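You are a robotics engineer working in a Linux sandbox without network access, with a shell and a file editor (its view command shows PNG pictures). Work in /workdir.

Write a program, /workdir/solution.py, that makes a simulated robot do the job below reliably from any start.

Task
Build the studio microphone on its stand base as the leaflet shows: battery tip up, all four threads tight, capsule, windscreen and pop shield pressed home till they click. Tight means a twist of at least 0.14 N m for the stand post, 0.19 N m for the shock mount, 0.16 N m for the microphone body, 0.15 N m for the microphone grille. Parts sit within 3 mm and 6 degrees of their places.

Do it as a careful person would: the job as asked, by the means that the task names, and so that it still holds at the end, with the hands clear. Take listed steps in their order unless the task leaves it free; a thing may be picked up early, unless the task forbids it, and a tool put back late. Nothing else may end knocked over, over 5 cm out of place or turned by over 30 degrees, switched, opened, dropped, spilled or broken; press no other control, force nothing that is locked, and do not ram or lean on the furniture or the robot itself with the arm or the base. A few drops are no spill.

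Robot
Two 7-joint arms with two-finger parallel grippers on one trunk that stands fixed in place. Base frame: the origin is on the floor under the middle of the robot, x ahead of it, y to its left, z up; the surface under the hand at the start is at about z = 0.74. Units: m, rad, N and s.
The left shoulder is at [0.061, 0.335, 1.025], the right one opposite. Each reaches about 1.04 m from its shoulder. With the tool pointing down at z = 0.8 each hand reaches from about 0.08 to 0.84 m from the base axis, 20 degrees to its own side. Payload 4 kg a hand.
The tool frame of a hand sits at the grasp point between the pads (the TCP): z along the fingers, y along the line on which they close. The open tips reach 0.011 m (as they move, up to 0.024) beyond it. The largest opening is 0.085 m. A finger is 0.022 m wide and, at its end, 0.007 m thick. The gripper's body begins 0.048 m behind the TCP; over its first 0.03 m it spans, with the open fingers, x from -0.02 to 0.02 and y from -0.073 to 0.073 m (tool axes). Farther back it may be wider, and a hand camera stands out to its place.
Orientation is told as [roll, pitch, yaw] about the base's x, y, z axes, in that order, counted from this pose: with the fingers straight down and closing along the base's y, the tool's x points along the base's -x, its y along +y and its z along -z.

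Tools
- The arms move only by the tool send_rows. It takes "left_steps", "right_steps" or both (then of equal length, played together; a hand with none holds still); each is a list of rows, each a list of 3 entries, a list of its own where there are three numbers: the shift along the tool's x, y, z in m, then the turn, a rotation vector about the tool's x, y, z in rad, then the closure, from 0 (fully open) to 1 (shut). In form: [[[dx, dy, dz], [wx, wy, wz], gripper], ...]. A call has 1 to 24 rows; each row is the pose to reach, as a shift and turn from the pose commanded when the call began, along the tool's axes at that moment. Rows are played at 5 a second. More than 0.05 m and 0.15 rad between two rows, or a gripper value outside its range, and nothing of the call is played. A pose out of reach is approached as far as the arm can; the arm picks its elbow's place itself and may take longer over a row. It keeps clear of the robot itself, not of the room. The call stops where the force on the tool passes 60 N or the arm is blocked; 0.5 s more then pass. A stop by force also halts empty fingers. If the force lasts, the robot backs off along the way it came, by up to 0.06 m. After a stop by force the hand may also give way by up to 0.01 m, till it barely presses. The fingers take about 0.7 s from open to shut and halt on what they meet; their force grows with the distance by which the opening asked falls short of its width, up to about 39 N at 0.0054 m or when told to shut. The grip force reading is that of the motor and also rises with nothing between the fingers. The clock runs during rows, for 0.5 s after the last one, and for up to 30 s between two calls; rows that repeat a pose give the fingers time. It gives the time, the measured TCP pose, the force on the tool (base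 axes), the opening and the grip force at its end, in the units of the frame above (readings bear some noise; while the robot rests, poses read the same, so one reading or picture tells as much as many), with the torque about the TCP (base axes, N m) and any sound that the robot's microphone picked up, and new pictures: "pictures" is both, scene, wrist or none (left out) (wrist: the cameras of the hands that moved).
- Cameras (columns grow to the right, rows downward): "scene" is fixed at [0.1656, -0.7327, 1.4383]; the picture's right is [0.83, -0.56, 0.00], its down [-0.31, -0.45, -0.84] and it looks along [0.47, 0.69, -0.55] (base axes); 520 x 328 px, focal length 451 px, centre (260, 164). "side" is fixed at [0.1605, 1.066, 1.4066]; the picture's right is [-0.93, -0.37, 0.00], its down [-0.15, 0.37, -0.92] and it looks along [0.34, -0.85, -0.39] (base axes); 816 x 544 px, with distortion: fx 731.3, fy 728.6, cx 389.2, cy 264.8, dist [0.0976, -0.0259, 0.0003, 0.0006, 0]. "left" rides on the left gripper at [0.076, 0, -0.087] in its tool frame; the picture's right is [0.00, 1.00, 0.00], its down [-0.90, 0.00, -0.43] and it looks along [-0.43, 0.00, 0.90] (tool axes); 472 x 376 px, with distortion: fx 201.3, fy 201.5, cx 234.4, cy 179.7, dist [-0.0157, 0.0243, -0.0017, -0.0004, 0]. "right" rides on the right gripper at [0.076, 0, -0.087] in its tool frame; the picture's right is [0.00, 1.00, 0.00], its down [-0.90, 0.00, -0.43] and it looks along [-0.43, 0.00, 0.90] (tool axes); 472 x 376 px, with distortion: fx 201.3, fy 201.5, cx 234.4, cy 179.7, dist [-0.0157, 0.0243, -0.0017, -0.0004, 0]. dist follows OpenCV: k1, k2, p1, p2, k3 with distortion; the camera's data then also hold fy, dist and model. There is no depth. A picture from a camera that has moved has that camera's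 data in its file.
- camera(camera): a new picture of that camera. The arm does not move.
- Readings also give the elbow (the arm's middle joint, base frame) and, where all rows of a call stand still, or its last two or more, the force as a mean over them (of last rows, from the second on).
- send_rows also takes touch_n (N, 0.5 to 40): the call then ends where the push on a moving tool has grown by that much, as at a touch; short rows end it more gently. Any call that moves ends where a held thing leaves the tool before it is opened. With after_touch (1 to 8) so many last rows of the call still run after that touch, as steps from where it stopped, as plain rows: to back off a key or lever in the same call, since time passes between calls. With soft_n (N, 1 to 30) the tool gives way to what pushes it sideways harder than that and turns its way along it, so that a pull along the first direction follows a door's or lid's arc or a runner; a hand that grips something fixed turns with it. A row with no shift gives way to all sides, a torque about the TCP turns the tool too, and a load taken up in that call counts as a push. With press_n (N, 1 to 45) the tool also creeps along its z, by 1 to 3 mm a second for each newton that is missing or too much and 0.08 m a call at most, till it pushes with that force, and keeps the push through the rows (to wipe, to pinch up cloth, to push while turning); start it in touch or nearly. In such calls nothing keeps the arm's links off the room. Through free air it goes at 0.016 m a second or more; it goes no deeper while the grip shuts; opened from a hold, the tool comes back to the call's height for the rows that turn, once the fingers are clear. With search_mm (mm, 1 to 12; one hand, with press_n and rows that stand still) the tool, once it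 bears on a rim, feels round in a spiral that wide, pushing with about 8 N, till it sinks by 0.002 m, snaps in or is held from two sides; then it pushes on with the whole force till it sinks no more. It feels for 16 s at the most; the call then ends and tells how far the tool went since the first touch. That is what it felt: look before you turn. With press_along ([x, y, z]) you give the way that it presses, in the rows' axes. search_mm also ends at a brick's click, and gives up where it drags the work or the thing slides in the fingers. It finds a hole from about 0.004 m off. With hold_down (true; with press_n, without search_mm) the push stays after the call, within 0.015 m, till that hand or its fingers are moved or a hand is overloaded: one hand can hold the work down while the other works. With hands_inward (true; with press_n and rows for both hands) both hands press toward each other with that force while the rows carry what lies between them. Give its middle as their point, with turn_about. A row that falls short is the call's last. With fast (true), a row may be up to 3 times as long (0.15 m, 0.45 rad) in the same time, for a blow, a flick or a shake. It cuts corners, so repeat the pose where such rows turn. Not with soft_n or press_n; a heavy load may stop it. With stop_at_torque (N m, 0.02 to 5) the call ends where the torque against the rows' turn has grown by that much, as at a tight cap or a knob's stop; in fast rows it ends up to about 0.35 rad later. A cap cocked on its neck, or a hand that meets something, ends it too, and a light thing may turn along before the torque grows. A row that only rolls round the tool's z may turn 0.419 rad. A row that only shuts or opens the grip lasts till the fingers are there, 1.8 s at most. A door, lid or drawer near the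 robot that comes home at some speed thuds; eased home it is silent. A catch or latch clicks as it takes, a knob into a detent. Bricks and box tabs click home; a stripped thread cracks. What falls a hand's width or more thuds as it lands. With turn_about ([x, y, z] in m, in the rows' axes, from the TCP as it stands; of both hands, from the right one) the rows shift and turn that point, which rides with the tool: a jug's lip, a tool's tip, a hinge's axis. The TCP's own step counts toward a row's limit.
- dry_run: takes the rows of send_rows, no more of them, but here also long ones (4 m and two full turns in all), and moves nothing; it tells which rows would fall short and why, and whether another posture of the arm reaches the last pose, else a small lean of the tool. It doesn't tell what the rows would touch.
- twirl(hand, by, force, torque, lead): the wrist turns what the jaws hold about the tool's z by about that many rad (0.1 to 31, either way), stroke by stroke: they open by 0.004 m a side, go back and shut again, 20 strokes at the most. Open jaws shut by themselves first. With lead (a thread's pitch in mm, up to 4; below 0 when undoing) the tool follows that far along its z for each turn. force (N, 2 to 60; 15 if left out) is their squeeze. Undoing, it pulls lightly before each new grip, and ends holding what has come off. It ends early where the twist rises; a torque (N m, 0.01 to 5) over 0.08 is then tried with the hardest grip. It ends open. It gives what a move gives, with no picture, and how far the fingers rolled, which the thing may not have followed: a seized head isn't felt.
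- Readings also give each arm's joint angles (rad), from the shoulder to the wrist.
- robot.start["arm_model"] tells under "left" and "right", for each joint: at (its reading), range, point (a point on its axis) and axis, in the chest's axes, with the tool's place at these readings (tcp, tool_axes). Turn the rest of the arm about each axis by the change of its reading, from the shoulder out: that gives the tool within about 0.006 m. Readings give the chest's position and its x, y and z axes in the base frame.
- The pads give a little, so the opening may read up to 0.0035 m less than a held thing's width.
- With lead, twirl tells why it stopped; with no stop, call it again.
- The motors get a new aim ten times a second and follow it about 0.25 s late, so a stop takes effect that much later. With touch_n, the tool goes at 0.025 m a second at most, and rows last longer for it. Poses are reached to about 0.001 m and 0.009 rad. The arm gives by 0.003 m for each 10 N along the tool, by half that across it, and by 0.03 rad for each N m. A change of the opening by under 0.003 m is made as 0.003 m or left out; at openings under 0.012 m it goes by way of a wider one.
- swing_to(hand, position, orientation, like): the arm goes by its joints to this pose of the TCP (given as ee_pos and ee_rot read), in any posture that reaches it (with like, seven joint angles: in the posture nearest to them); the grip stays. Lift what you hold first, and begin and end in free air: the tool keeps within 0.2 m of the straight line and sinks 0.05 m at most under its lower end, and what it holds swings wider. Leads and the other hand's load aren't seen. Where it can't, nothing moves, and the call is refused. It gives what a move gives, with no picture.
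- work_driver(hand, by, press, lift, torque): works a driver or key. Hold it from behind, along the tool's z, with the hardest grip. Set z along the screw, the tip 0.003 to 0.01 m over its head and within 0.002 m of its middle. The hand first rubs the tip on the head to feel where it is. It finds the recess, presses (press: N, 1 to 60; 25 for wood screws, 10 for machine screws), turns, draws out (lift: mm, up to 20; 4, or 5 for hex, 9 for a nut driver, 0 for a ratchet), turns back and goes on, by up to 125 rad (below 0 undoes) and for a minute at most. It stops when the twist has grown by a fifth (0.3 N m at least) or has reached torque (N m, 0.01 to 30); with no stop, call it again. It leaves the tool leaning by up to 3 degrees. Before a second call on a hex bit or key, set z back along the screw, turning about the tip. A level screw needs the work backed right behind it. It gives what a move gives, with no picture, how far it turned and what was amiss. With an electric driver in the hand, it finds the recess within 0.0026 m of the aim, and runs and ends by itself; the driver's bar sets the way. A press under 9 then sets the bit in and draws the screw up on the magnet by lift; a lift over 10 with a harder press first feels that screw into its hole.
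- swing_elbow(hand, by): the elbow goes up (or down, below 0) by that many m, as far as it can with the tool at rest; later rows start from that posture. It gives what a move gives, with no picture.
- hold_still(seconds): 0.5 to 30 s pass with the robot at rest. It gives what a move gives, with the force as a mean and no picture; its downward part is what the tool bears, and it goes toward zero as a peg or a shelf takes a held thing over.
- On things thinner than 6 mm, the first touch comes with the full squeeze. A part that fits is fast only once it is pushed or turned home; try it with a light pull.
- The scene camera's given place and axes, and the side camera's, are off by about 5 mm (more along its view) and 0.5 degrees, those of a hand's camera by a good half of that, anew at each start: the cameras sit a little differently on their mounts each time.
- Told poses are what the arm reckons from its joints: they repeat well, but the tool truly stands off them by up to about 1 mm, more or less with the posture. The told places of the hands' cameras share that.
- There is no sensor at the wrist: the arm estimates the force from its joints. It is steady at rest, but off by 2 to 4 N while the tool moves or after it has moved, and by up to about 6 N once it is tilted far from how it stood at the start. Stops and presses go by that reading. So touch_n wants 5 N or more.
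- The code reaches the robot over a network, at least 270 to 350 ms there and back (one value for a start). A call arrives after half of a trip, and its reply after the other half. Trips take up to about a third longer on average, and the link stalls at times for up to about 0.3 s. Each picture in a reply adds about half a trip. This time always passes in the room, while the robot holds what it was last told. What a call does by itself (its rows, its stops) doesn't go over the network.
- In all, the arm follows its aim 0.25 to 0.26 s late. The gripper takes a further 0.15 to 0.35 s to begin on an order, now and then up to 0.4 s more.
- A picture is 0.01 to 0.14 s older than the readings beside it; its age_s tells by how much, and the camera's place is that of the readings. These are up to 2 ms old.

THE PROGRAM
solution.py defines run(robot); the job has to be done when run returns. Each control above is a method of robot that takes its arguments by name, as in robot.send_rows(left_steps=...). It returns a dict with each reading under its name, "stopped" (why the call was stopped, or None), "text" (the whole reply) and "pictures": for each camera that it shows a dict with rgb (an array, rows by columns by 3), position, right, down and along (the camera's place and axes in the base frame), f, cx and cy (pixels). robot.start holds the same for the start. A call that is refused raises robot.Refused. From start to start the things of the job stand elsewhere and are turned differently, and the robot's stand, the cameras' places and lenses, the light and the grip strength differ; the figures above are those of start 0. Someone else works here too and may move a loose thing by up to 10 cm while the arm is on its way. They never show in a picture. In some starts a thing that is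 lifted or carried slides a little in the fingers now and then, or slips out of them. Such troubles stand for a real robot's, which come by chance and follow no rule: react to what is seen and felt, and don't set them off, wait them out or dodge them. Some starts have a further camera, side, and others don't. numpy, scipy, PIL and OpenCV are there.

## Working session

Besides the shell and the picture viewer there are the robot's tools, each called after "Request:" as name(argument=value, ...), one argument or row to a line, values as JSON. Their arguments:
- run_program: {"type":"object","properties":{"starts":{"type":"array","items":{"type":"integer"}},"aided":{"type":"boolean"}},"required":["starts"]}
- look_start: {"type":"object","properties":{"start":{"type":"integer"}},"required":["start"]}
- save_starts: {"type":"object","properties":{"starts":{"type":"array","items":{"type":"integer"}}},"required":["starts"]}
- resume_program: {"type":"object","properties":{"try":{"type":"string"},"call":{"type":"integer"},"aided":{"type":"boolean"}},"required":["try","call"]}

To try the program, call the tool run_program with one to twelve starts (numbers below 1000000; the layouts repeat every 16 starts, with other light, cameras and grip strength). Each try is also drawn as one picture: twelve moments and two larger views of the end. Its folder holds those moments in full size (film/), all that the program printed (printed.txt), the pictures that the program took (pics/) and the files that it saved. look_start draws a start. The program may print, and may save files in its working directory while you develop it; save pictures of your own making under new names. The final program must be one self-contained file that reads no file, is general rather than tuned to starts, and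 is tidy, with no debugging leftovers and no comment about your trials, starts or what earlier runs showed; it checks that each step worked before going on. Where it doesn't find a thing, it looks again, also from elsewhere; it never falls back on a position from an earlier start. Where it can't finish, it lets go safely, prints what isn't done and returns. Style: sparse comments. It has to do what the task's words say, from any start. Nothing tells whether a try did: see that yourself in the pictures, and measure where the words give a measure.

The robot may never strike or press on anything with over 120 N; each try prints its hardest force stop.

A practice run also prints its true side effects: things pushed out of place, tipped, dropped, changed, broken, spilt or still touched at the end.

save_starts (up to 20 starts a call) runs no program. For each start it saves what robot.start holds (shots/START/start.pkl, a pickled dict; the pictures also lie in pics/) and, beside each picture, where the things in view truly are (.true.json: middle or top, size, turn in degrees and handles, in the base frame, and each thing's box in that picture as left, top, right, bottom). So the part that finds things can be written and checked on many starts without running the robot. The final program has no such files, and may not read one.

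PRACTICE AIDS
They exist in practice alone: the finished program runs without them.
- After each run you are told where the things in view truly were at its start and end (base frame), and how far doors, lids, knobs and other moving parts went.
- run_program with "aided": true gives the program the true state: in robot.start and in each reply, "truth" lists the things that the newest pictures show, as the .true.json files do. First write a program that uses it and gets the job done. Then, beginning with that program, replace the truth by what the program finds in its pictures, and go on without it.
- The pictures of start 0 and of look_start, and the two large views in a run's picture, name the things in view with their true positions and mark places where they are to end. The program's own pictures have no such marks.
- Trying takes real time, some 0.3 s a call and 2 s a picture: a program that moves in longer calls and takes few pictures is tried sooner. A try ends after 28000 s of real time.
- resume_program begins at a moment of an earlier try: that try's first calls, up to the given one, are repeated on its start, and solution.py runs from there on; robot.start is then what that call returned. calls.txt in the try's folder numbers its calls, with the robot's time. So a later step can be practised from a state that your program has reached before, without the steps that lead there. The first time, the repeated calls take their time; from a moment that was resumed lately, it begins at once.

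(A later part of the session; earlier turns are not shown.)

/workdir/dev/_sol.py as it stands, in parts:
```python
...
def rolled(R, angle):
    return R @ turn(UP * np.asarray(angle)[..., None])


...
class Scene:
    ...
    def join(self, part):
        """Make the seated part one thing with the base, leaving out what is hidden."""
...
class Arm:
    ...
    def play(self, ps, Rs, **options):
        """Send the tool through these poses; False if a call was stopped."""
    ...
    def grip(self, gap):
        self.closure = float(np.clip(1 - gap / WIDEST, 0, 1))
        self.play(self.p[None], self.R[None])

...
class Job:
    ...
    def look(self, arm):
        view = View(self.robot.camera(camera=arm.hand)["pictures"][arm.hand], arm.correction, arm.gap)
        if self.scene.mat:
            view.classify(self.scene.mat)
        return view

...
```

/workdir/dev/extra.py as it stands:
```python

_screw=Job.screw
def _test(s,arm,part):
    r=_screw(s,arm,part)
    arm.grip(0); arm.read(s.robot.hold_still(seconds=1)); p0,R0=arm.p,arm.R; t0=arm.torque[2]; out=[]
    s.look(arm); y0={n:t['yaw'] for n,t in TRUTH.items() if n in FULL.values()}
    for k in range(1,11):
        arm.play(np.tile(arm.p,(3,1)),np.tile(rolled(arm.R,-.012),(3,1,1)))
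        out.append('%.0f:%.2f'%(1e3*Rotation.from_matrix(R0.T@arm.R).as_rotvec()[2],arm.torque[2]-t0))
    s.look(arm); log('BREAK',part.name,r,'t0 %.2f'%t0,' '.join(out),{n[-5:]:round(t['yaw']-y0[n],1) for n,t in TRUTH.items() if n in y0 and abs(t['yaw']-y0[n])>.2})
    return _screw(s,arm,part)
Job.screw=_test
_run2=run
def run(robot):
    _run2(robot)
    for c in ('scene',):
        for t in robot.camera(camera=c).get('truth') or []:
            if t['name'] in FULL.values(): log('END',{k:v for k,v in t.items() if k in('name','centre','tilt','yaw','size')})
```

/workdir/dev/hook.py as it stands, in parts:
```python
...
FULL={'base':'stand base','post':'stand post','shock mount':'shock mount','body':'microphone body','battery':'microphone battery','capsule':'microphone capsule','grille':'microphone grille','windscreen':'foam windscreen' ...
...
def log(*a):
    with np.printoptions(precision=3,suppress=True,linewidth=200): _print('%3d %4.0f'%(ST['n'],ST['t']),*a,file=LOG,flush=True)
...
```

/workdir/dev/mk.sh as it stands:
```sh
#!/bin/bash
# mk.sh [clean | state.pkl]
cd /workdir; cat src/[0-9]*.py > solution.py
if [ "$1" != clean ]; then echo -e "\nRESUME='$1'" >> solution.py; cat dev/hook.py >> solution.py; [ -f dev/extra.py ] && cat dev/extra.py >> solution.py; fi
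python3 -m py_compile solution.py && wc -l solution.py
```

```bash
cd /workdir/runs; rm ../dev/extra.py; grep -h "BREAK\|END\|TRACE" 032*/log.txt | cut -c1-240; echo; grep -A45 "step pop" 032_start25/log.txt | cut -c1-200 | head -50; grep -B6 -A6 "slipped" 032_start25/log.txt | cut -c1-200;  grep -B5 -A6 "met some" 032_start37/log.txt | cut -c1-200
```

```text
135  431 BREAK post True t0 0.01 -2:-0.21 -12:-0.29 -23:-0.33 -33:-0.34 -46:-0.34 -63:-0.35 -74:-0.33 -84:-0.28 -95:-0.33 -105:-0.30 {' post': 6.0}
212  709 BREAK shock mount True t0 -0.11 -4:-0.27 -23:-0.17 -33:-0.22 -44:-0.26 -53:-0.26 -71:-0.25 -82:-0.19 -93:-0.12 -103:-0.10 -114:-0.11 {' post': 7.0, 'mount': 6.0}
303 1052 BREAK body True t0 -0.07 -3:-0.26 -23:-0.26 -32:-0.26 -42:-0.27 -52:-0.22 -65:-0.20 -80:-0.28 -93:-0.20 -103:-0.22 -115:-0.24 {' post': 7.0, 'mount': 7.0, ' body': 7.0}
541 1739 BREAK grille True t0 -0.06 -3:-0.18 -14:-0.32 -24:-0.22 -35:-0.19 -45:-0.23 -62:-0.20 -73:-0.21 -83:-0.21 -94:-0.16 -105:-0.22 {'ttery': 6.0, ' post': 6.0, 'mount': 5.0, ' body': 5.0, 'psule': 5.0, 'rille': 6.0}
718 2199 END {'name': 'stand base', 'centre': [0.336, -0.045, 0.758], 'size': [0.14, 0.14, 0.036], 'yaw': 17.0, 'tilt': 0}
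718 2199 END {'name': 'microphone battery', 'centre': [0.335, -0.045, 0.892], 'size': [0.014, 0.014, 0.05], 'yaw': 97.0, 'tilt': 0}
718 2199 END {'name': 'stand post', 'centre': [0.336, -0.045, 0.792], 'size': [0.022, 0.022, 0.052], 'yaw': 82.0, 'tilt': 0}
718 2199 END {'name': 'shock mount', 'centre': [0.336, -0.045, 0.825], 'size': [0.055, 0.055, 0.034], 'yaw': 179.0, 'tilt': 0}
718 2199 END {'name': 'microphone body', 'centre': [0.336, -0.045, 0.864], 'size': [0.044, 0.044, 0.078], 'yaw': 90.0, 'tilt': 0}
718 2199 END {'name': 'microphone capsule', 'centre': [0.336, -0.045, 0.92], 'size': [0.027, 0.027, 0.034], 'yaw': -75.0, 'tilt': 0}
718 2199 END {'name': 'microphone grille', 'centre': [0.336, -0.045, 0.923], 'size': [0.043, 0.043, 0.056], 'yaw': 93.0, 'tilt': 0}
718 2199 END {'name': 'foam windscreen', 'centre': [0.336, -0.045, 0.934], 'size': [0.057, 0.057, 0.055], 'yaw': -147.0, 'tilt': 0}
718 2199 END {'name': 'pop shield', 'centre': [0.351, -0.096, 0.865], 'size': [0.08, 0.012, 0.218], 'yaw': 18.0, 'tilt': 0}
148  464 BREAK post True t0 0.02 -2:-0.23 -13:-0.33 -23:-0.28 -33:-0.25 -51:-0.21 -63:-0.19 -73:-0.17 -84:-0.18 -95:-0.32 -105:-0.30 {' post': 5.0}
215  703 BREAK shock mount True t0 -0.17 -3:-0.21 -14:-0.20 -33:-0.06 -43:-0.04 -54:-0.09 -65:0.00 -77:0.08 -87:-0.05 -105:0.04 -117:0.01 {' post': 6.0, 'mount': 7.0}
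288  994 BREAK body True t0 -0.06 -4:-0.12 -14:-0.21 -25:-0.16 -35:-0.11 -45:-0.11 -63:-0.18 -73:-0.15 -84:-0.21 -92:-0.17 -112:-0.08 {' post': 6.0, 'mount': 6.0, ' body': 6.0}
479 1571 BREAK grille True t0 0.08 -9:-0.17 -17:-0.18 -29:-0.19 -40:-0.27 -57:-0.37 -68:-0.25 -80:-0.22 -91:-0.18 -101:-0.24 -113:-0.23 {'ttery': 5.0, ' post': 6.0, 'mount': 5.0, ' body': 6.0, 'psule': 6.0, 'rille': 6.0}
556 1777 END {'name': 'stand base', 'centre': [0.327, -0.002, 0.758], 'size': [0.14, 0.14, 0.036], 'yaw': 25.0, 'tilt': 0}
556 1777 END {'name': 'microphone battery', 'centre': [0.327, -0.002, 0.892], 'size': [0.014, 0.014, 0.05], 'yaw': 91.0, 'tilt': 0}
556 1777 END {'name': 'stand post', 'centre': [0.327, -0.002, 0.792], 'size': [0.022, 0.022, 0.052], 'yaw': 122.0, 'tilt': 0}
556 1777 END {'name': 'shock mount', 'centre': [0.327, -0.002, 0.825], 'size': [0.055, 0.055, 0.034], 'yaw': -110.0, 'tilt': 0}
556 1777 END {'name': 'microphone body', 'centre': [0.327, -0.002, 0.864], 'size': [0.044, 0.044, 0.078], 'yaw': -132.0, 'tilt': 0}
556 1777 END {'name': 'microphone capsule', 'centre': [0.327, -0.002, 0.92], 'size': [0.027, 0.027, 0.034], 'yaw': -86.0, 'tilt': 0}
556 1777 END {'name': 'microphone grille', 'centre': [0.327, -0.002, 0.923], 'size': [0.043, 0.043, 0.056], 'yaw': 101.0, 'tilt': 0}
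556 1777 END {'name': 'foam windscreen', 'centre': [0.327, -0.002, 0.934], 'size': [0.057, 0.057, 0.055], 'yaw': 48.0, 'tilt': 0}
556 1777 END {'name': 'pop shield', 'centre': [0.35, -0.05, 0.865], 'size': [0.08, 0.012, 0.218], 'yaw': 25.0, 'tilt': 0}

656 2028 == step pop shield
661 2043 tower at (335.1 -44.0 758.0) tilt 0 err (-0.9 1.0 0.0) dtilt 0 dyaw 0.3
663 2048 review 1 pop shield at (583.7 83.1 861.0) tilt 2 err (1.7 -1.9 -0.0) dtilt -2 q 1.6 
665 2052 review 2 pop shield at (582.7 83.8 860.9) tilt 2 err (0.7 -1.2 -0.1) dtilt -2 q 1.5 
665 2052 PRINT the pop shield is out of the hands' reach
665 2052 == step pop shield
665 2052 survey for: ['pop shield']
688 2110 tower at (335.5 -44.0 758.0) tilt 0 err (-0.5 1.0 0.0) dtilt 0 dyaw -1.2
691 2122 review 1 pop shield at (585.5 81.9 861.0) tilt 1 err (3.5 -3.1 -0.0) dtilt -3 q 1.5 
693 2126 review 2 pop shield at (581.9 83.8 860.9) tilt 3 err (-0.1 -1.2 -0.1) dtilt -1 q 1.4 
694 2129 pick pop shield r F a45 lean 48 m12 w18
705 2161 hold  (1.4 0.4 1.4) dtilt 0
710 2171     touch at +22.7 F [1.5 1.2 0.1]
711 2179     send_rows ['the right tool went since the first touch: [-0.0001, -0.0013, 0.0005]', 'stopped in row 2 (right hand): it sank and bears again, or is held from two sides']
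711 2179     press 9 (353.2 -106.2 812.1) [1.2 0.5 2.1]
711 2179 feel_in True (1.7 0.2 3.7)
712 2182     send_rows ['heard: snap']
712 2182     press 30 (353.5 -106.5 810.0) [ 1.  -2.4 30.1]
718 2199 end real 1288 cpu 194
718 2199 END {'name': 'stand base', 'centre': [0.336, -0.045, 0.758], 'size': [0.14, 0.14, 0.036], 'yaw': 17.0, 'tilt': 0}
718 2199 END {'name': 'microphone battery', 'centre': [0.335, -0.045, 0.892], 'size': [0.014, 0.014, 0.05], 'yaw': 97.0, 'tilt': 0}
718 2199 END {'name': 'stand post', 'centre': [0.336, -0.045, 0.792], 'size': [0.022, 0.022, 0.052], 'yaw': 82.0, 'tilt': 0}
718 2199 END {'name': 'shock mount', 'centre': [0.336, -0.045, 0.825], 'size': [0.055, 0.055, 0.034], 'yaw': 179.0, 'tilt': 0}
718 2199 END {'name': 'microphone body', 'centre': [0.336, -0.045, 0.864], 'size': [0.044, 0.044, 0.078], 'yaw': 90.0, 'tilt': 0}
718 2199 END {'name': 'microphone capsule', 'centre': [0.336, -0.045, 0.92], 'size': [0.027, 0.027, 0.034], 'yaw': -75.0, 'tilt': 0}
718 2199 END {'name': 'microphone grille', 'centre': [0.336, -0.045, 0.923], 'size': [0.043, 0.043, 0.056], 'yaw': 93.0, 'tilt': 0}
718 2199 END {'name': 'foam windscreen', 'centre': [0.336, -0.045, 0.934], 'size': [0.057, 0.057, 0.055], 'yaw': -147.0, 'tilt': 0}
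718 2199 END {'name': 'pop shield', 'centre': [0.351, -0.096, 0.865], 'size': [0.08, 0.012, 0.218], 'yaw': 18.0, 'tilt': 0}
587 1863     send_rows ['stopped in row 1 (right hand): the held thing left the tool']
587 1863     gap 51.1 F [-2.6  0.  -0.6]
590 1871     send_rows ['stopped in row 1 (right hand): the held thing left the tool']
590 1871     gap 50.7 F [-2.2  1.1 -1.3]
591 1872     send_rows ['stopped in row 4 (right hand): the held thing left the tool']
592 1874     send_rows ['stopped in row 2 (right hand): the held thing left the tool']
595 1880 PRINT the windscreen slipped out of the fingers
598 1886 == step windscreen
598 1886 survey for: ['windscreen']
623 1948 tower at (335.1 -43.8 758.0) tilt 0 err (-0.9 1.2 0.0) dtilt 0 dyaw -3.3
625 1954 review 1 windscreen at (583.8 -332.4 779.5) tilt 0 err (-2.2 0.6 0.5) dtilt 0 q 3.7 
629 1967 review 2 windscreen at (584.5 -332.4 779.5) tilt 0 err (-1.5 0.6 0.5) dtilt 0 q 3.6 
630 1972 pick windscreen r F a0 lean 0 m12 w57
 70  183 calib right (-0.6 0.8 -0.9 -5.3 5.6 9.0) at (328.4 -0.6 758.0) tilt 0 err (0.4 0.4 0.0) dtilt 0 dyaw -0.2
 76  199 tower at (328.4 -0.6 758.0) tilt 0 err (0.4 0.4 0.0) dtilt 0 dyaw 0.7
 79  210 review 1 post at (450.5 293.8 762.9) tilt 87 err (0.5 -1.2 -0.1) dtilt -3 q 1.3 
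 81  216 review 2 post at (450.4 294.1 763.0) tilt 90 err (0.4 -0.9 -0.0) dtilt -0 q 1.3 
 82  222 pick post r S a68 lean 37 m12 w22
 87  231 PRINT the hand met something near the post
 93  249 review 1 post at (453.4 293.7 762.8) tilt 86 err (3.4 -1.3 -0.2) dtilt -4 q 2.3 
 95  256 review 2 post at (451.9 293.7 762.9) tilt 85 err (1.9 -1.3 -0.1) dtilt -5 q 2.3 
 96  261 pick post r S a62 lean 26 m12 w22
105  282     touch at +12.6 F [ 0.4 -1.3  1.4]
108  288 set post (503.0 23.3 752.0)
111  298 review 1 post at (499.5 23.3 778.0) tilt 0 err (0.5 -0.7 0.0) dtilt 0 q 2.1 
```

```bash
cd /workdir; grep -h "twirl" runs/031*/log.txt | sed 's/.*twirl [0-9.]* //; s/\[.*//' | sort | uniq -c; for s in 4 17 20 39 25; do echo $s; grep -h "twirl\|tower" runs/031_start$s/log.txt | cut -c1-150 | sed 's/the twist at the wrist rose to the torque asked for/T/; s/tilt 0 err.*dyaw/dyaw/' | head -14; done
```

```text
     48 None 
     48 the twist at the wrist rose to the torque asked for 
4
 73  184 tower at (373.4 -34.5 758.0) dyaw 0.6
133  409     twirl 12.6 None [-0.03, 0.05, 0.01] []
134  458     twirl 6.1 T [0.16, 0.12, 0.03] []
147  485 tower at (373.4 -34.9 758.0) dyaw 0.8
189  647     twirl 12.6 None [-0.21, 0.13, 0.03] []
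190  688     twirl 6.1 T [0.2, 0.11, 0.03] []
203  715 tower at (373.4 -34.9 758.0) dyaw -0.7
245  882     twirl 12.6 None [0.02, 0.14, -0.03] []
246  933     twirl 6.0 T [-0.06, -0.11, 0.06] []
259  962 tower at (373.4 -34.7 758.0) dyaw 2.3
311 1110 tower at (373.0 -34.7 758.0) dyaw 1.6
383 1303 tower at (373.0 -35.1 758.0) dyaw 2.8
427 1466     twirl 12.6 None [-0.04, 0.2, -0.05] []
428 1508     twirl 5.6 T [-0.2, -0.07, 0.06] []
17
 78  204 tower at (343.2 -98.9 758.0) dyaw 0.2
132  390     twirl 12.6 None [0.11, 0.1, 0.06] []
133  432     twirl 6.5 T [0.06, 0.17, 0.14] []
146  460 tower at (343.0 -98.9 758.0) dyaw 1.1
207  655     twirl 12.6 None [-0.13, 0.03, 0.04] []
208  696     twirl 6.0 T [-0.09, 0.05, 0.02] []
221  726 tower at (343.0 -98.9 758.0) dyaw -0.4
304  968 tower at (342.8 -98.9 758.0) dyaw 1.1
349 1151     twirl 12.6 None [-0.06, -0.07, 0.05] []
350 1194     twirl 6.0 T [-0.02, 0.15, 0.11] []
363 1222 tower at (342.8 -99.6 758.0) dyaw 1.4
400 1318 tower at (342.8 -99.6 758.0) dyaw -0.2
487 1521 tower at (342.8 -99.6 758.0) dyaw 1.2
531 1703     twirl 12.6 None [-0.26, 0.07, -0.03] []
20
 75  190 tower at (375.9 -29.5 758.0) dyaw -0.4
141  438     twirl 12.6 None [-0.23, -0.12, 0.17] []
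142  479     twirl 6.2 T [0.03, 0.05, 0.15] []
155  507 tower at (375.7 -29.5 758.0) dyaw -0.4
225  743     twirl 12.6 None [-0.34, -0.08, 0.14] []
226  784     twirl 5.9 T [-0.41, 0.02, 0.22] []
239  812 tower at (375.7 -30.3 758.0) dyaw 0.0
278  974     twirl 12.6 None [-0.24, -0.03, 0.09] []
279 1017     twirl 6.0 T [-0.22, 0.06, 0.09] []
292 1046 tower at (375.0 -30.1 758.0) dyaw 0.0
345 1199 tower at (375.4 -30.4 758.0) dyaw 0.2
401 1342 tower at (375.4 -30.4 758.0) dyaw -0.5
443 1518     twirl 12.6 None [-0.27, -0.01, 0.3] []
444 1551     twirl 5.6 T [-0.36, 0.1, 0.04] []
39
 89  244 tower at (465.9 -119.6 758.0) dyaw 2.0
130  414     twirl 12.6 None [0.01, 0.27, 0.0] []
131  456     twirl 6.4 T [0.06, 0.06, 0.19] []
144  484 tower at (465.9 -119.3 758.0) dyaw 0.9
186  640     twirl 12.6 None [0.04, 0.32, 0.14] []
187  680     twirl 5.9 T [-0.29, 0.09, 0.03] []
200  708 tower at (465.9 -119.3 758.0) dyaw 0.1
240  895     twirl 12.6 None [0.0, 0.27, 0.21] []
241  937     twirl 6.0 T [-0.09, 0.31, 0.21] []
254  966 tower at (465.9 -119.3 758.0) dyaw 1.7
308 1125 tower at (465.9 -119.3 758.0) dyaw 0.6
387 1332 tower at (465.9 -119.3 758.0) dyaw -1.0
433 1506     twirl 12.6 None [-0.19, 0.23, 0.06] []
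434 1549     twirl 6.1 T [0.14, 0.24, 0.1] []
25
 77  200 tower at (332.6 -37.0 758.0) dyaw 0.0
157  506     twirl 12.6 None [-0.22, -0.31, 0.04] []
158  547     twirl 6.0 T [-0.19, -0.24, -0.04] []
171  576 tower at (332.6 -36.6 758.0) dyaw 0.0
212  733     twirl 12.6 None [-0.22, -0.23, -0.06] []
213  773     twirl 6.1 T [-0.1, -0.31, -0.13] []
226  800 tower at (331.8 -36.6 758.0) dyaw 1.9
293 1053     twirl 12.6 None [-0.25, -0.3, -0.05] []
294 1096     twirl 6.2 T [-0.2, -0.22, 0.0] []
307 1123 tower at (331.3 -36.2 758.0) dyaw -0.5
380 1320 tower at (331.3 -35.9 758.0) dyaw -0.9
438 1456 tower at (331.3 -35.9 758.0) dyaw -0.5
483 1645     twirl 12.6 None [-0.13, -0.39, -0.06] []
484 1689     twirl 6.2 T [-0.11, -0.09, -0.02] []
```

```bash
cd /workdir; cat > dev/extra.py <<'E'

_screw=Job.screw
class Done(BaseException): pass
def _sweep(s,arm,step,n,tag):
    R0=arm.R; out=[]
    for k in range(n):
        arm.play(np.tile(arm.p,(3,1)),np.tile(rolled(arm.R,step),(3,1,1)))
        out.append('%.0f:%.2f'%(np.degrees(Rotation.from_matrix(R0.T@arm.R).as_rotvec()[2]),arm.torque[2]))
        if k%5==4: s.look(arm); out.append('[%s %s]'%(TRUTH.get('stand post',{}).get('yaw'),TRUTH.get('stand base',{}).get('yaw')))
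    log('SWEEP',tag,' '.join(out))
def _test(s,arm,part):
    r=_screw(s,arm,part)
    arm.grip(0); s.look(arm); log('SWEEP start',arm.torque,TRUTH['stand post']['yaw'],TRUTH['stand base']['yaw'])
    _sweep(s,arm,-.03,30,'back'); _sweep(s,arm,.03,40,'forth'); _sweep(s,arm,-.03,30,'back')
    arm.grip(.04); _sweep(s,arm,.03,10,'air forth'); _sweep(s,arm,-.03,10,'air back')
    raise Done()
Job.screw=_test
_run2=run
def run(robot):
    try: _run2(robot)
    except Done: pass
E
dev/mk.sh
```

```text
1730 solution.py
```

Request:
run_program(
  starts=[39],
  aided=true,
)

```text
start 39: the program ran to its end; ended at 626 s after 270 calls; force stops 0; side effects: none; picture: runs/033_start39/film.png
truly, at the start (base frame, m): stand base middle [0.579, -0.103, 0.768], turned -4.0 degrees; microphone battery middle [0.753, 0.016, 0.777], turned 77.0 degrees; stand post middle [0.629, -0.261, 0.763], turned 99.0 degrees; shock mount middle [0.584, 0.136, 0.769], turned 48.0 degrees; microphone body middle [0.768, -0.178, 0.774], turned -150.0 degrees; microphone capsule middle [0.793, -0.052, 0.765], turned 1.0 degrees; microphone grille middle [0.494, -0.459, 0.762], turned 63.0 degrees; foam windscreen middle [0.751, -0.321, 0.779], turned -134.0 degrees; pop shield middle [0.695, 0.119, 0.861], turned -90.0 degrees; tuner box middle [0.483, -0.578, 0.749], turned -3.0 degrees
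truly, at the end (base frame, m): stand base middle [0.442, -0.039, 0.758], turned 40.0 degrees; microphone battery middle [0.753, 0.016, 0.777], turned 77.0 degrees; stand post middle [0.442, -0.039, 0.792], turned -132.0 degrees; shock mount middle [0.584, 0.136, 0.769], turned 48.0 degrees; microphone body middle [0.768, -0.178, 0.774], turned -150.0 degrees; microphone capsule middle [0.793, -0.052, 0.765], turned 1.0 degrees; microphone grille middle [0.494, -0.459, 0.762], turned 63.0 degrees; foam windscreen middle [0.751, -0.321, 0.779], turned -134.0 degrees; pop shield middle [0.694, 0.119, 0.861], turned -90.0 degrees; patch bay middle [0.636, 0.595, 0.766], turned -90.0 degrees; blue plug middle [0.604, 0.297, 0.747], turned -90.0 degrees; yellow plug middle [0.589, 0.421, 0.747], turned -90.0 degrees; microphone board middle [0.832, -0.11, 0.754], turned -90.0 degrees; blue plug middle [0.604, 0.337, 0.747], turned -90.0 degrees; yellow plug middle [0.589, 0.381, 0.747], turned -90.0 degrees; d piano key middle [0.575, -0.082, 0.411], turned -89.0 degrees
truly, parts that move: mailer left inner wall turns from 90 (shut) to 0 (open) degrees: 0 at the start, 0 to 0 on the way, 0 at the end; mailer left wall top turns from 90 (shut) to 0 (open) degrees: 0 at the start, 0 to 0 on the way, 0 at the end; mailer left back ear turns from 90 (shut) to 0 (open) degrees: 0 at the start, 0 to 0 on the way, 0 at the end; mailer left outer wall turns from 90 (shut) to 0 (open) degrees: 0 at the start, 0 to 0 on the way, 0 at the end
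```

```bash
cd /workdir; grep "SWEEP\|twirl\|TRACE" runs/033*/log.txt
```

```text
122  378     twirl 12.6 None [-0.01, 0.47, 0.08] []
123  426     twirl 6.4 the twist at the wrist rose to the torque asked for [-0.15, 0.15, -0.08] []
125  428 SWEEP start [-0.12  0.23 -0.08] 177.0 40.0
161  476 SWEEP back -1:-0.05 -3:-0.10 -5:-0.09 -6:-0.23 -8:-0.23 [-177.0 40.0] -10:-0.06 -12:-0.05 -13:-0.05 -15:0.05 -17:-0.10 [-168.0 40.0] -19:0.12 -21:0.18 -22:0.01 -24:0.08 -25:0.07 [-160.0 40.0] -27:-0.02 -29:0.11 -31:0.00 -32:-0.07 -34:0.18 [-151.0 40.0] -36:0.02 -38:-0.05 -40:0.19 -41:-0.01 -43:0.07 [-143.0 40.0] -45:0.26 -47:0.12 -48:0.15 -50:0.20 -51:0.22 [-134.0 40.0]
209  542 SWEEP forth 2:0.26 3:0.22 5:0.14 7:0.15 8:0.13 [-142.0 40.0] 10:0.15 12:0.02 14:0.08 15:0.00 17:-0.04 [-151.0 40.0] 19:0.09 20:0.08 22:0.14 24:0.15 26:0.14 [-160.0 40.0] 27:0.10 29:0.14 31:0.18 32:0.09 34:0.16 [-168.0 40.0] 36:0.16 37:0.30 39:0.20 41:0.32 42:0.38 [-176.0 40.0] 44:0.36 46:0.33 47:0.31 49:0.30 51:0.50 [177.0 40.0] 53:0.29 54:0.46 56:0.32 58:0.26 60:0.40 [177.0 40.0] 61:0.24 63:0.41 65:0.26 66:0.26 68:0.32 [176.0 40.0]
245  591 SWEEP back -1:-0.14 -3:-0.22 -4:-0.16 -6:0.00 -8:-0.05 [-176.0 40.0] -10:-0.06 -11:-0.17 -13:-0.06 -15:0.03 -17:0.09 [-167.0 40.0] -18:0.05 -20:0.11 -22:-0.02 -24:-0.06 -25:0.06 [-159.0 40.0] -27:-0.13 -29:-0.05 -30:0.16 -32:0.03 -34:0.21 [-150.0 40.0] -36:0.09 -37:0.04 -39:0.06 -41:0.06 -42:0.04 [-141.0 40.0] -45:0.13 -46:0.19 -47:0.20 -49:-0.11 -51:0.07 [-132.0 40.0]
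258  608 SWEEP air forth 2:0.28 4:0.07 5:0.05 7:0.16 9:0.18 [-132.0 40.0] 10:0.14 12:0.12 14:0.02 16:0.18 17:0.07 [-132.0 40.0]
270  625 SWEEP air back -1:0.13 -3:0.10 -5:0.24 -7:0.14 -8:0.08 [-132.0 40.0] -10:0.16 -12:0.20 -13:0.03 -15:0.13 -17:0.08 [-132.0 40.0]
```

```bash
cd /workdir; cat > dev/extra.py <<'E'

_screw=Job.screw
class Done(BaseException): pass
CH=['stand base','stand post','shock mount','microphone body','microphone grille']
def _yaws(s,arm,n):
    s.look(arm); y=np.array([TRUTH.get(c,{}).get('yaw',np.nan) for c in CH[:n+1]]); return np.r_[y[0],np.diff(y)]
def _sweep(s,arm,step,n):
    out=[]
    for k in range(n):
        arm.play(np.tile(arm.p,(2,1)),np.tile(rolled(arm.R,step),(2,1,1))); out.append(arm.torque[2])
    return np.mean(out)
def _test(s,arm,part):
    n=CH.index(FULL[part.name]); b0=_yaws(s,arm,0)[0]
    r=_screw(s,arm,part); p0,R0=arm.p,arm.R; g=arm.gap
    air=(_sweep(s,arm,-.03,15)+_sweep(s,arm,-.03,5))/2
    arm.grip(0); y0=_yaws(s,arm,n); out=[]
    for k in range(6):
        t=_sweep(s,arm,.015,8); out.append('%.2f%s'%(t-air,(-((_yaws(s,arm,n)-y0+180)%360-180)).astype(int)))
    log('SWEEP',part.name,'base slid %.0f air %.2f'%(b0-y0[0],air),' '.join(out))
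    arm.grip(g)
    if n==4: raise Done()
    return r
Job.screw=_test
_run2=run
def run(robot):
    try: _run2(robot)
    except Done: pass
E
dev/mk.sh
```

```text
1736 solution.py
```

Request:
run_program(
  starts=[39,4,19,37],
  aided=true,
)

```text
start 39: the program ran to its end; ended at 1915 s after 740 calls; force stops 0; side effects: none; picture: runs/034_start39/film.png
truly, at the start (base frame, m): stand base middle [0.579, -0.103, 0.768], turned -4.0 degrees; microphone battery middle [0.753, 0.016, 0.777], turned 77.0 degrees; stand post middle [0.629, -0.261, 0.763], turned 99.0 degrees; shock mount middle [0.584, 0.136, 0.769], turned 48.0 degrees; microphone body middle [0.768, -0.178, 0.774], turned -150.0 degrees; microphone capsule middle [0.793, -0.052, 0.765], turned 1.0 degrees; microphone grille middle [0.494, -0.459, 0.762], turned 63.0 degrees; foam windscreen middle [0.751, -0.321, 0.779], turned -134.0 degrees; pop shield middle [0.695, 0.119, 0.861], turned -90.0 degrees; tuner box middle [0.483, -0.578, 0.749], turned -3.0 degrees
truly, at the end (base frame, m): stand base middle [0.444, -0.043, 0.758], turned 18.0 degrees; microphone battery middle [0.444, -0.042, 0.892], turned 56.0 degrees; stand post middle [0.444, -0.043, 0.792], turned 154.0 degrees; shock mount middle [0.444, -0.043, 0.825], turned 54.0 degrees; microphone body middle [0.444, -0.043, 0.864], turned -63.0 degrees; microphone capsule middle [0.444, -0.043, 0.92], turned -15.0 degrees; microphone grille middle [0.444, -0.043, 0.923], turned 159.0 degrees; foam windscreen middle [0.751, -0.321, 0.779], turned -134.0 degrees; pop shield middle [0.692, 0.119, 0.861], turned -90.0 degrees; patch bay middle [0.636, 0.595, 0.766], turned -90.0 degrees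; yellow plug middle [0.589, 0.421, 0.747], turned -90.0 degrees; yellow plug middle [0.589, 0.381, 0.747], turned -90.0 degrees; blue plug middle [0.604, 0.297, 0.747], turned -90.0 degrees; green plug middle [0.762, 0.503, 0.747], turned 0.0 degrees; microphone board middle [0.832, -0.11, 0.754], turned -90.0 degrees; yellow patch lead middle [0.709, 0.402, 0.743]
truly, parts that move: mailer left inner wall turns from 90 (shut) to 0 (open) degrees: 0 at the start, 0 to 0 on the way, 0 at the end; mailer left wall top turns from 90 (shut) to 0 (open) degrees: 0 at the start, 0 to 0 on the way, 0 at the end; mailer left back ear turns from 90 (shut) to 0 (open) degrees: 0 at the start, 0 to 0 on the way, 0 at the end; mailer left outer wall turns from 90 (shut) to 0 (open) degrees: 0 at the start, 0 to 0 on the way, 0 at the end

start 4: the program ran to its end; ended at 2120 s after 850 calls; force stops 0; side effects: none; picture: runs/034_start4/film.png
truly, at the start (base frame, m): stand base middle [0.507, 0.076, 0.768], turned 67.0 degrees; microphone battery middle [0.665, 0.13, 0.777], turned -170.0 degrees; stand post middle [0.692, 0.286, 0.763], turned -63.0 degrees; shock mount middle [0.535, 0.274, 0.769], turned 18.0 degrees; microphone body middle [0.662, 0.058, 0.774], turned -100.0 degrees; microphone capsule middle [0.543, -0.181, 0.765], turned -61.0 degrees; microphone grille middle [0.689, -0.14, 0.774], turned 110.0 degrees; foam windscreen middle [0.664, -0.025, 0.779], turned -136.0 degrees; pop shield middle [0.642, 0.299, 0.861], turned -93.0 degrees
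truly, at the end (base frame, m): stand base middle [0.374, -0.049, 0.758], turned 29.0 degrees; microphone battery middle [0.374, -0.049, 0.892], turned -172.0 degrees; stand post middle [0.374, -0.049, 0.792], turned 138.0 degrees; shock mount middle [0.374, -0.049, 0.825], turned 4.0 degrees; microphone body middle [0.374, -0.049, 0.864], turned 130.0 degrees; microphone capsule middle [0.374, -0.049, 0.92], turned 80.0 degrees; microphone grille middle [0.374, -0.049, 0.923], turned -93.0 degrees; foam windscreen middle [0.664, -0.025, 0.779], turned -136.0 degrees; pop shield middle [0.639, 0.299, 0.861], turned -93.0 degrees; yellow plug middle [0.539, 0.581, 0.747], turned -90.0 degrees; yellow plug middle [0.539, 0.621, 0.747], turned -90.0 degrees; blue plug middle [0.554, 0.537, 0.747], turned -90.0 degrees; blue plug middle [0.554, 0.497, 0.747], turned -90.0 degrees; yellow patch lead middle [0.659, 0.602, 0.743]; tuner box middle [0.433, -0.378, 0.749], turned -3.0 degrees; plectrum tin middle [0.328, -0.38, 0.748], turned -84.0 degrees
truly, parts that move: mailer left back ear turns from 90 (shut) to 0 (open) degrees: 0 at the start, 0 to 0 on the way, 0 at the end; mailer left lid wing turns from 90 (shut) to 0 (open) degrees: 0 at the start, 0 to 0 on the way, 0 at the end; mailer back wall turns from 90 (shut) to 0 (open) degrees: -0 at the start, -0 to -0 on the way, -0 at the end; mailer lid turns from 90 (shut) to 0 (open) degrees: -0 at the start, -0 to -0 on the way, -0 at the end; mailer left outer wall turns from 90 (shut) to 0 (open) degrees: 0 at the start, 0 to 0 on the way, 0 at the end; mailer left wall top turns from 90 (shut) to 0 (open) degrees: 0 at the start, 0 to 0 on the way, 0 at the end; mailer left inner wall turns from 90 (shut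) to 0 (open) degrees: 0 at the start, 0 to 0 on the way, 0 at the end
the base slipped out of the fingers
the base slipped out of the fingers
the base slipped out of the fingers

start 19: the program ran to its end; ended at 1960 s after 828 calls; force stops 0; side effects: none; picture: runs/034_start19/film.png
truly, at the start (base frame, m): stand base middle [0.524, -0.137, 0.77], turned 110.0 degrees; microphone battery middle [0.652, -0.279, 0.777], turned -73.0 degrees; stand post middle [0.664, -0.061, 0.763], turned -143.0 degrees; shock mount middle [0.469, 0.095, 0.769], turned 177.0 degrees; microphone body middle [0.668, 0.031, 0.774], turned 67.0 degrees; microphone capsule middle [0.534, -0.382, 0.765], turned -171.0 degrees; microphone grille middle [0.332, -0.364, 0.762], turned -21.0 degrees; foam windscreen middle [0.621, -0.372, 0.779], turned -112.0 degrees; pop shield middle [0.593, 0.082, 0.861], turned -91.0 degrees
truly, at the end (base frame, m): stand base middle [0.342, -0.041, 0.758], turned 14.0 degrees; microphone battery middle [0.342, -0.041, 0.892], turned -71.0 degrees; stand post middle [0.342, -0.041, 0.792], turned 102.0 degrees; shock mount middle [0.342, -0.041, 0.825], turned 174.0 degrees; microphone body middle [0.342, -0.041, 0.864], turned 161.0 degrees; microphone capsule middle [0.313, 0.187, 0.753], turned -144.0 degrees; microphone grille middle [0.338, -0.022, 0.923], turned 156.0 degrees; foam windscreen middle [0.62, -0.372, 0.779], turned -112.0 degrees; pop shield middle [0.591, 0.082, 0.861], turned -91.0 degrees; patch bay middle [0.536, 0.595, 0.766], turned -90.0 degrees; green plug middle [0.662, 0.503, 0.747], turned 0.0 degrees; yellow plug middle [0.489, 0.421, 0.747], turned -90.0 degrees; green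 plug middle [0.702, 0.503, 0.747], turned 0.0 degrees; yellow patch lead middle [0.609, 0.401, 0.743]; yellow plug middle [0.489, 0.381, 0.747], turned -90.0 degrees; patch chart middle [0.86, 0.595, 0.873], turned -90.0 degrees
truly, parts that move: mailer left lid wing turns from 90 (shut) to 0 (open) degrees: 0 at the start, 0 to 0 on the way, 0 at the end; mailer left back ear turns from 90 (shut) to 0 (open) degrees: 0 at the start, 0 to 0 on the way, 0 at the end; mailer left inner wall turns from 90 (shut) to 0 (open) degrees: 0 at the start, 0 to 0 on the way, 0 at the end; mailer left wall top turns from 90 (shut) to 0 (open) degrees: 0 at the start, 0 to 0 on the way, 0 at the end; mailer left outer wall turns from 90 (shut) to 0 (open) degrees: 0 at the start, 0 to 0 on the way, 0 at the end; mailer left front ear turns from 90 (shut) to 0 (open) degrees: -0 at the start, -0 to -0 on the way, -0 at the end
the shock mount slipped out of the fingers
the shock mount slipped out of the fingers
the grille slipped out of the fingers

start 37: the program ran to its end; ended at 1935 s after 746 calls; force stops 0; side effects: none; picture: runs/034_start37/film.png
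truly, at the start (base frame, m): stand base middle [0.534, 0.026, 0.77], turned -90.0 degrees; microphone battery middle [0.482, -0.174, 0.777], turned 98.0 degrees; stand post middle [0.45, 0.295, 0.763], turned -114.0 degrees; shock mount middle [0.51, 0.289, 0.769], turned -91.0 degrees; microphone body middle [0.642, 0.21, 0.774], turned 36.0 degrees; microphone capsule middle [0.406, -0.135, 0.753], turned -148.0 degrees; microphone grille middle [0.466, -0.309, 0.768], turned -93.0 degrees; foam windscreen middle [0.603, -0.111, 0.779], turned 18.0 degrees; pop shield middle [0.571, 0.254, 0.861], turned -90.0 degrees
truly, at the end (base frame, m): stand base middle [0.327, 0.0, 0.758], turned 17.0 degrees; microphone battery middle [0.327, -0.001, 0.892], turned 91.0 degrees; stand post middle [0.327, 0.0, 0.792], turned 118.0 degrees; shock mount middle [0.327, 0.0, 0.825], turned -98.0 degrees; microphone body middle [0.327, 0.0, 0.864], turned -133.0 degrees; microphone capsule middle [0.327, 0.0, 0.92], turned -86.0 degrees; microphone grille middle [0.327, 0.0, 0.923], turned 93.0 degrees; foam windscreen middle [0.603, -0.111, 0.779], turned 18.0 degrees; pop shield middle [0.568, 0.254, 0.861], turned -90.0 degrees; yellow plug middle [0.489, 0.581, 0.747], turned -90.0 degrees; yellow plug middle [0.489, 0.621, 0.747], turned -90.0 degrees; blue plug middle [0.504, 0.537, 0.747], turned -90.0 degrees; yellow patch lead middle [0.609, 0.602, 0.743]; blue plug middle [0.504, 0.497, 0.747], turned -90.0 degrees; blue patch lead middle [0.624, 0.517, 0.743]; patch bay middle [0.536, 0.795, 0.766], turned -90.0 degrees
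truly, parts that move: mailer left lid wing turns from 90 (shut) to 0 (open) degrees: 0 at the start, 0 to 0 on the way, 0 at the end; mailer lid turns from 90 (shut) to 0 (open) degrees: -0 at the start, -0 to -0 on the way, -0 at the end; mailer left back ear turns from 90 (shut) to 0 (open) degrees: 0 at the start, 0 to 0 on the way, 0 at the end; mailer back wall turns from 90 (shut) to 0 (open) degrees: -0 at the start, -0 to -0 on the way, -0 at the end; mailer tuck flap turns from 90 (shut) to 0 (open) degrees: -0 at the start, -0 to -0 on the way, -0 at the end; mailer left outer wall turns from 90 (shut) to 0 (open) degrees: 0 at the start, 0 to 0 on the way, 0 at the end; mailer left inner wall turns from 90 (shut) to 0 (open) degrees: 0 at the start, 0 to 0 on the way, 0 at the end; mailer left wall top turns from 90 (shut) to 0 (open) degrees: 0 at the start, 0 to 0 on the way, 0 at the end
the hand met something near the post
```

```bash
cd /workdir; mv dev/extra.py dev/extra_sweep.py; for s in 39 4 19 37; do grep -h "SWEEP\|TRACE" runs/034_start$s/log.txt | cut -c10-300; echo; done; grep -A200 "step capsule" runs/034_start19/log.txt | cut -c1-200 | head -80
```

```text
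SWEEP post base slid 0 air 0.04 0.03[0 7] 0.12[ 0 13] 0.24[ 0 20] 0.21[ 0 27] 0.28[ 0 33] 0.41[ 0 33]
SWEEP shock mount base slid 2 air -0.01 0.12[0 6 1] 0.16[ 0 13  1] 0.23[ 0 20  1] 0.29[ 0 26  1] 0.41[ 0 33  1] 0.64[ 3 32  1]
SWEEP body base slid 8 air 0.03 0.08[0 6 1 0] 0.18[ 0 13  0  0] 0.21[ 0 19  1  0] 0.20[ 0 26  0  0] 0.34[ 0 32  1  0] 0.55[ 4 33  1  0]
SWEEP grille base slid 2 air -0.02 0.16[ 0  7  0  0 -1] 0.20[ 0 13  0  0  0] 0.27[ 0 20  0  0 -1] 0.35[ 0 26  0  0  0] 0.35[ 0 33  0  0 -1] 0.79[ 3 34  0  0 -1]

SWEEP post base slid 0 air -0.05 0.09[0 7] 0.20[ 0 14] 0.27[ 0 20] 0.30[ 0 27] 0.33[ 0 33] 0.39[ 1 33]
SWEEP shock mount base slid 2 air -0.10 0.13[ 0  7 -1] 0.10[ 0 14 -1] 0.18[ 0 20  0] 0.30[ 0 27 -1] 0.38[ 0 33  0] 0.67[ 5 34  0]
SWEEP body base slid 1 air -0.09 0.04[ 0  7 -1  1] 0.18[ 0 13  0  1] 0.25[ 0 20  0  0] 0.28[ 0 27  0  0] 0.30[ 0 34 -1  1] 0.41[ 0 35  0  0]
SWEEP grille base slid 0 air -0.07 0.07[ 0  7 -1  1 -1] 0.19[ 0 13 -1  1 -1] 0.25[ 0 19  0  1 -1] 0.24[ 0 26 -1  1  0] 0.35[ 0 31  0  1 -1] 0.35[ 0 34  0  0  0]

SWEEP post base slid -1 air -0.08 0.11[1 6] 0.13[ 1 13] 0.16[ 1 19] 0.35[ 1 26] 0.32[ 1 32] 0.44[ 1 32]
SWEEP shock mount base slid 9 air -0.04 0.19[ 0  7 -1] 0.12[ 0 13  0] 0.14[ 0 20  0] 0.27[ 0 27  0] 0.39[ 1 33 -1] 0.66[ 8 32  0]
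SWEEP body base slid 6 air 0.02 0.00[0 6 0 0] 0.08[ 0 13  0  0] 0.19[ 0 20 -1  1] 0.34[ 0 26  0  0] 0.24[ 0 33  0  0] 0.64[ 4 34 -1  1]
SWEEP grille base slid 0 air 0.07 0.08[0 0 0 0 0] -0.03[0 0 0 0 0] 0.01[0 0 0 0 0] 0.04[0 0 0 0 0] -0.05[0 0 0 0 0] -0.12[0 0 0 0 0]

SWEEP post base slid 0 air -0.12 0.13[0 7] 0.16[ 0 13] 0.24[ 0 20] 0.26[ 0 26] 0.30[ 0 33] 0.34[ 0 33]
SWEEP shock mount base slid 1 air -0.07 0.04[ 0  7 -1] 0.10[ 0 13  0] 0.15[ 0 19  0] 0.22[ 0 26  0] 0.29[ 0 33  0] 0.58[ 6 32  0]
SWEEP body base slid 2 air -0.10 0.18[ 0  7 -1  1] 0.21[ 0 13 -1  1] 0.23[ 0 19  0  0] 0.29[ 0 25  0  1] 0.35[ 0 32  0  1] 0.64[ 4 33  0  1]
SWEEP grille base slid 1 air -0.03 0.10[0 7 0 0 0] 0.15[ 0 14 -1  1 -1] 0.21[ 0 20  0  1 -1] 0.23[ 0 27  0  0  0] 0.27[ 0 33  0  0  0] 0.80[ 5 33  0  1 -1]

598 1469 == step capsule
603 1482 tower at (342.1 -41.0 758.0) tilt 0 err (-0.9 0.0 0.0) dtilt 0 dyaw -2.3
607 1496 review 1 capsule at (532.7 -381.3 765.2) tilt 90 err (-1.3 0.7 0.2) dtilt 0 q 2.7 
609 1500 review 2 capsule at (532.7 -381.3 765.2) tilt 90 err (-1.3 0.7 0.2) dtilt 0 q 2.8 
610 1504 pick capsule r S a62 lean 31 m12 w26
620 1528     touch at +9.4 F [-1.   2.5  2.9]
623 1534 set capsule (547.1 -184.7 752.0)
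627 1544 review 1 capsule at (547.2 -182.5 769.0) tilt 0 err (-0.8 1.5 0.0) dtilt 0 q 1.5 
629 1549 review 2 capsule at (548.0 -183.0 769.0) tilt 0 err (-0.0 1.0 0.0) dtilt 0 q 2.0 
630 1554 pick capsule r F a0 lean 0 m12 w26
642 1579 hold  (-0.8 0.6 -0.8) dtilt 0
647 1591     touch at +4.5 F [-0.9  1.5  1.9]
653 1603     touch at +8.4 F [0.3 0.9 0.7]
654 1606     send_rows ['heard: snap']
654 1606     press 25.2 (342.1 -40.4 960.6) [-3.1 -2.6 25.4]
656 1609     touch at +6.6 F [0.9 1.1 0.4]
658 1612 felt (-0.4)
658 1612 == step grille
663 1624 tower at (342.1 -41.0 758.0) tilt 0 err (-0.9 0.0 0.0) dtilt 0 dyaw -1.3
665 1631 review 1 grille at (330.4 -364.6 761.4) tilt 90 err (-1.6 -0.6 -0.6) dtilt -1 q 2.7 
667 1636 review 2 grille at (330.4 -365.1 761.4) tilt 90 err (-1.6 -1.1 -0.6) dtilt -1 q 2.5 
668 1640 pick grille r S a55 lean 35 m12 w43
675 1653     send_rows ['stopped in row 5 (right hand): the held thing left the tool']
675 1653 PRINT the grille slipped out of the fingers
678 1659 survey for: ['grille']
700 1713 review 1 grille at (313.3 -390.2 761.4) tilt 90 err (1.3 0.8 -0.6) dtilt -1 q 2.3 
704 1728 review 2 grille at (312.8 -390.2 761.4) tilt 90 err (0.8 0.8 -0.6) dtilt -1 q 2.5 
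705 1733 pick grille r S a62 lean 28 m12 w43
716 1759     touch at +11.6 F [1.6 1.  1.5]
719 1764 set grille (518.5 -104.2 752.0)
723 1778 review 1 grille at (518.3 -103.9 780.0) tilt 0 err (-1.7 3.1 0.0) dtilt 0 q 2.9 
726 1790 review 2 grille at (518.5 -106.2 780.0) tilt 0 err (-1.5 0.8 0.0) dtilt 0 q 2.9 
727 1798 pick grille r F a0 lean 0 m12 w43
739 1823 hold  (0.6 1.0 23.7) dtilt -2
744 1831     touch at +65.0 F [ 1.2 -4.5 -1.1]
745 1832     send_rows ['heard: pop, thud']
749 1842     touch at +35.8 F [-0.4  0.2  2. ]
751 1868     twirl 3.3 the grip shut on nothing [0.16, -0.07, 0.09] []
827 1958 SWEEP grille base slid 0 air 0.07 0.08[0 0 0 0 0] -0.03[0 0 0 0 0] 0.01[0 0 0 0 0] 0.04[0 0 0 0 0] -0.05[0 0 0 0 0] -0.12[0 0 0 0 0]
```

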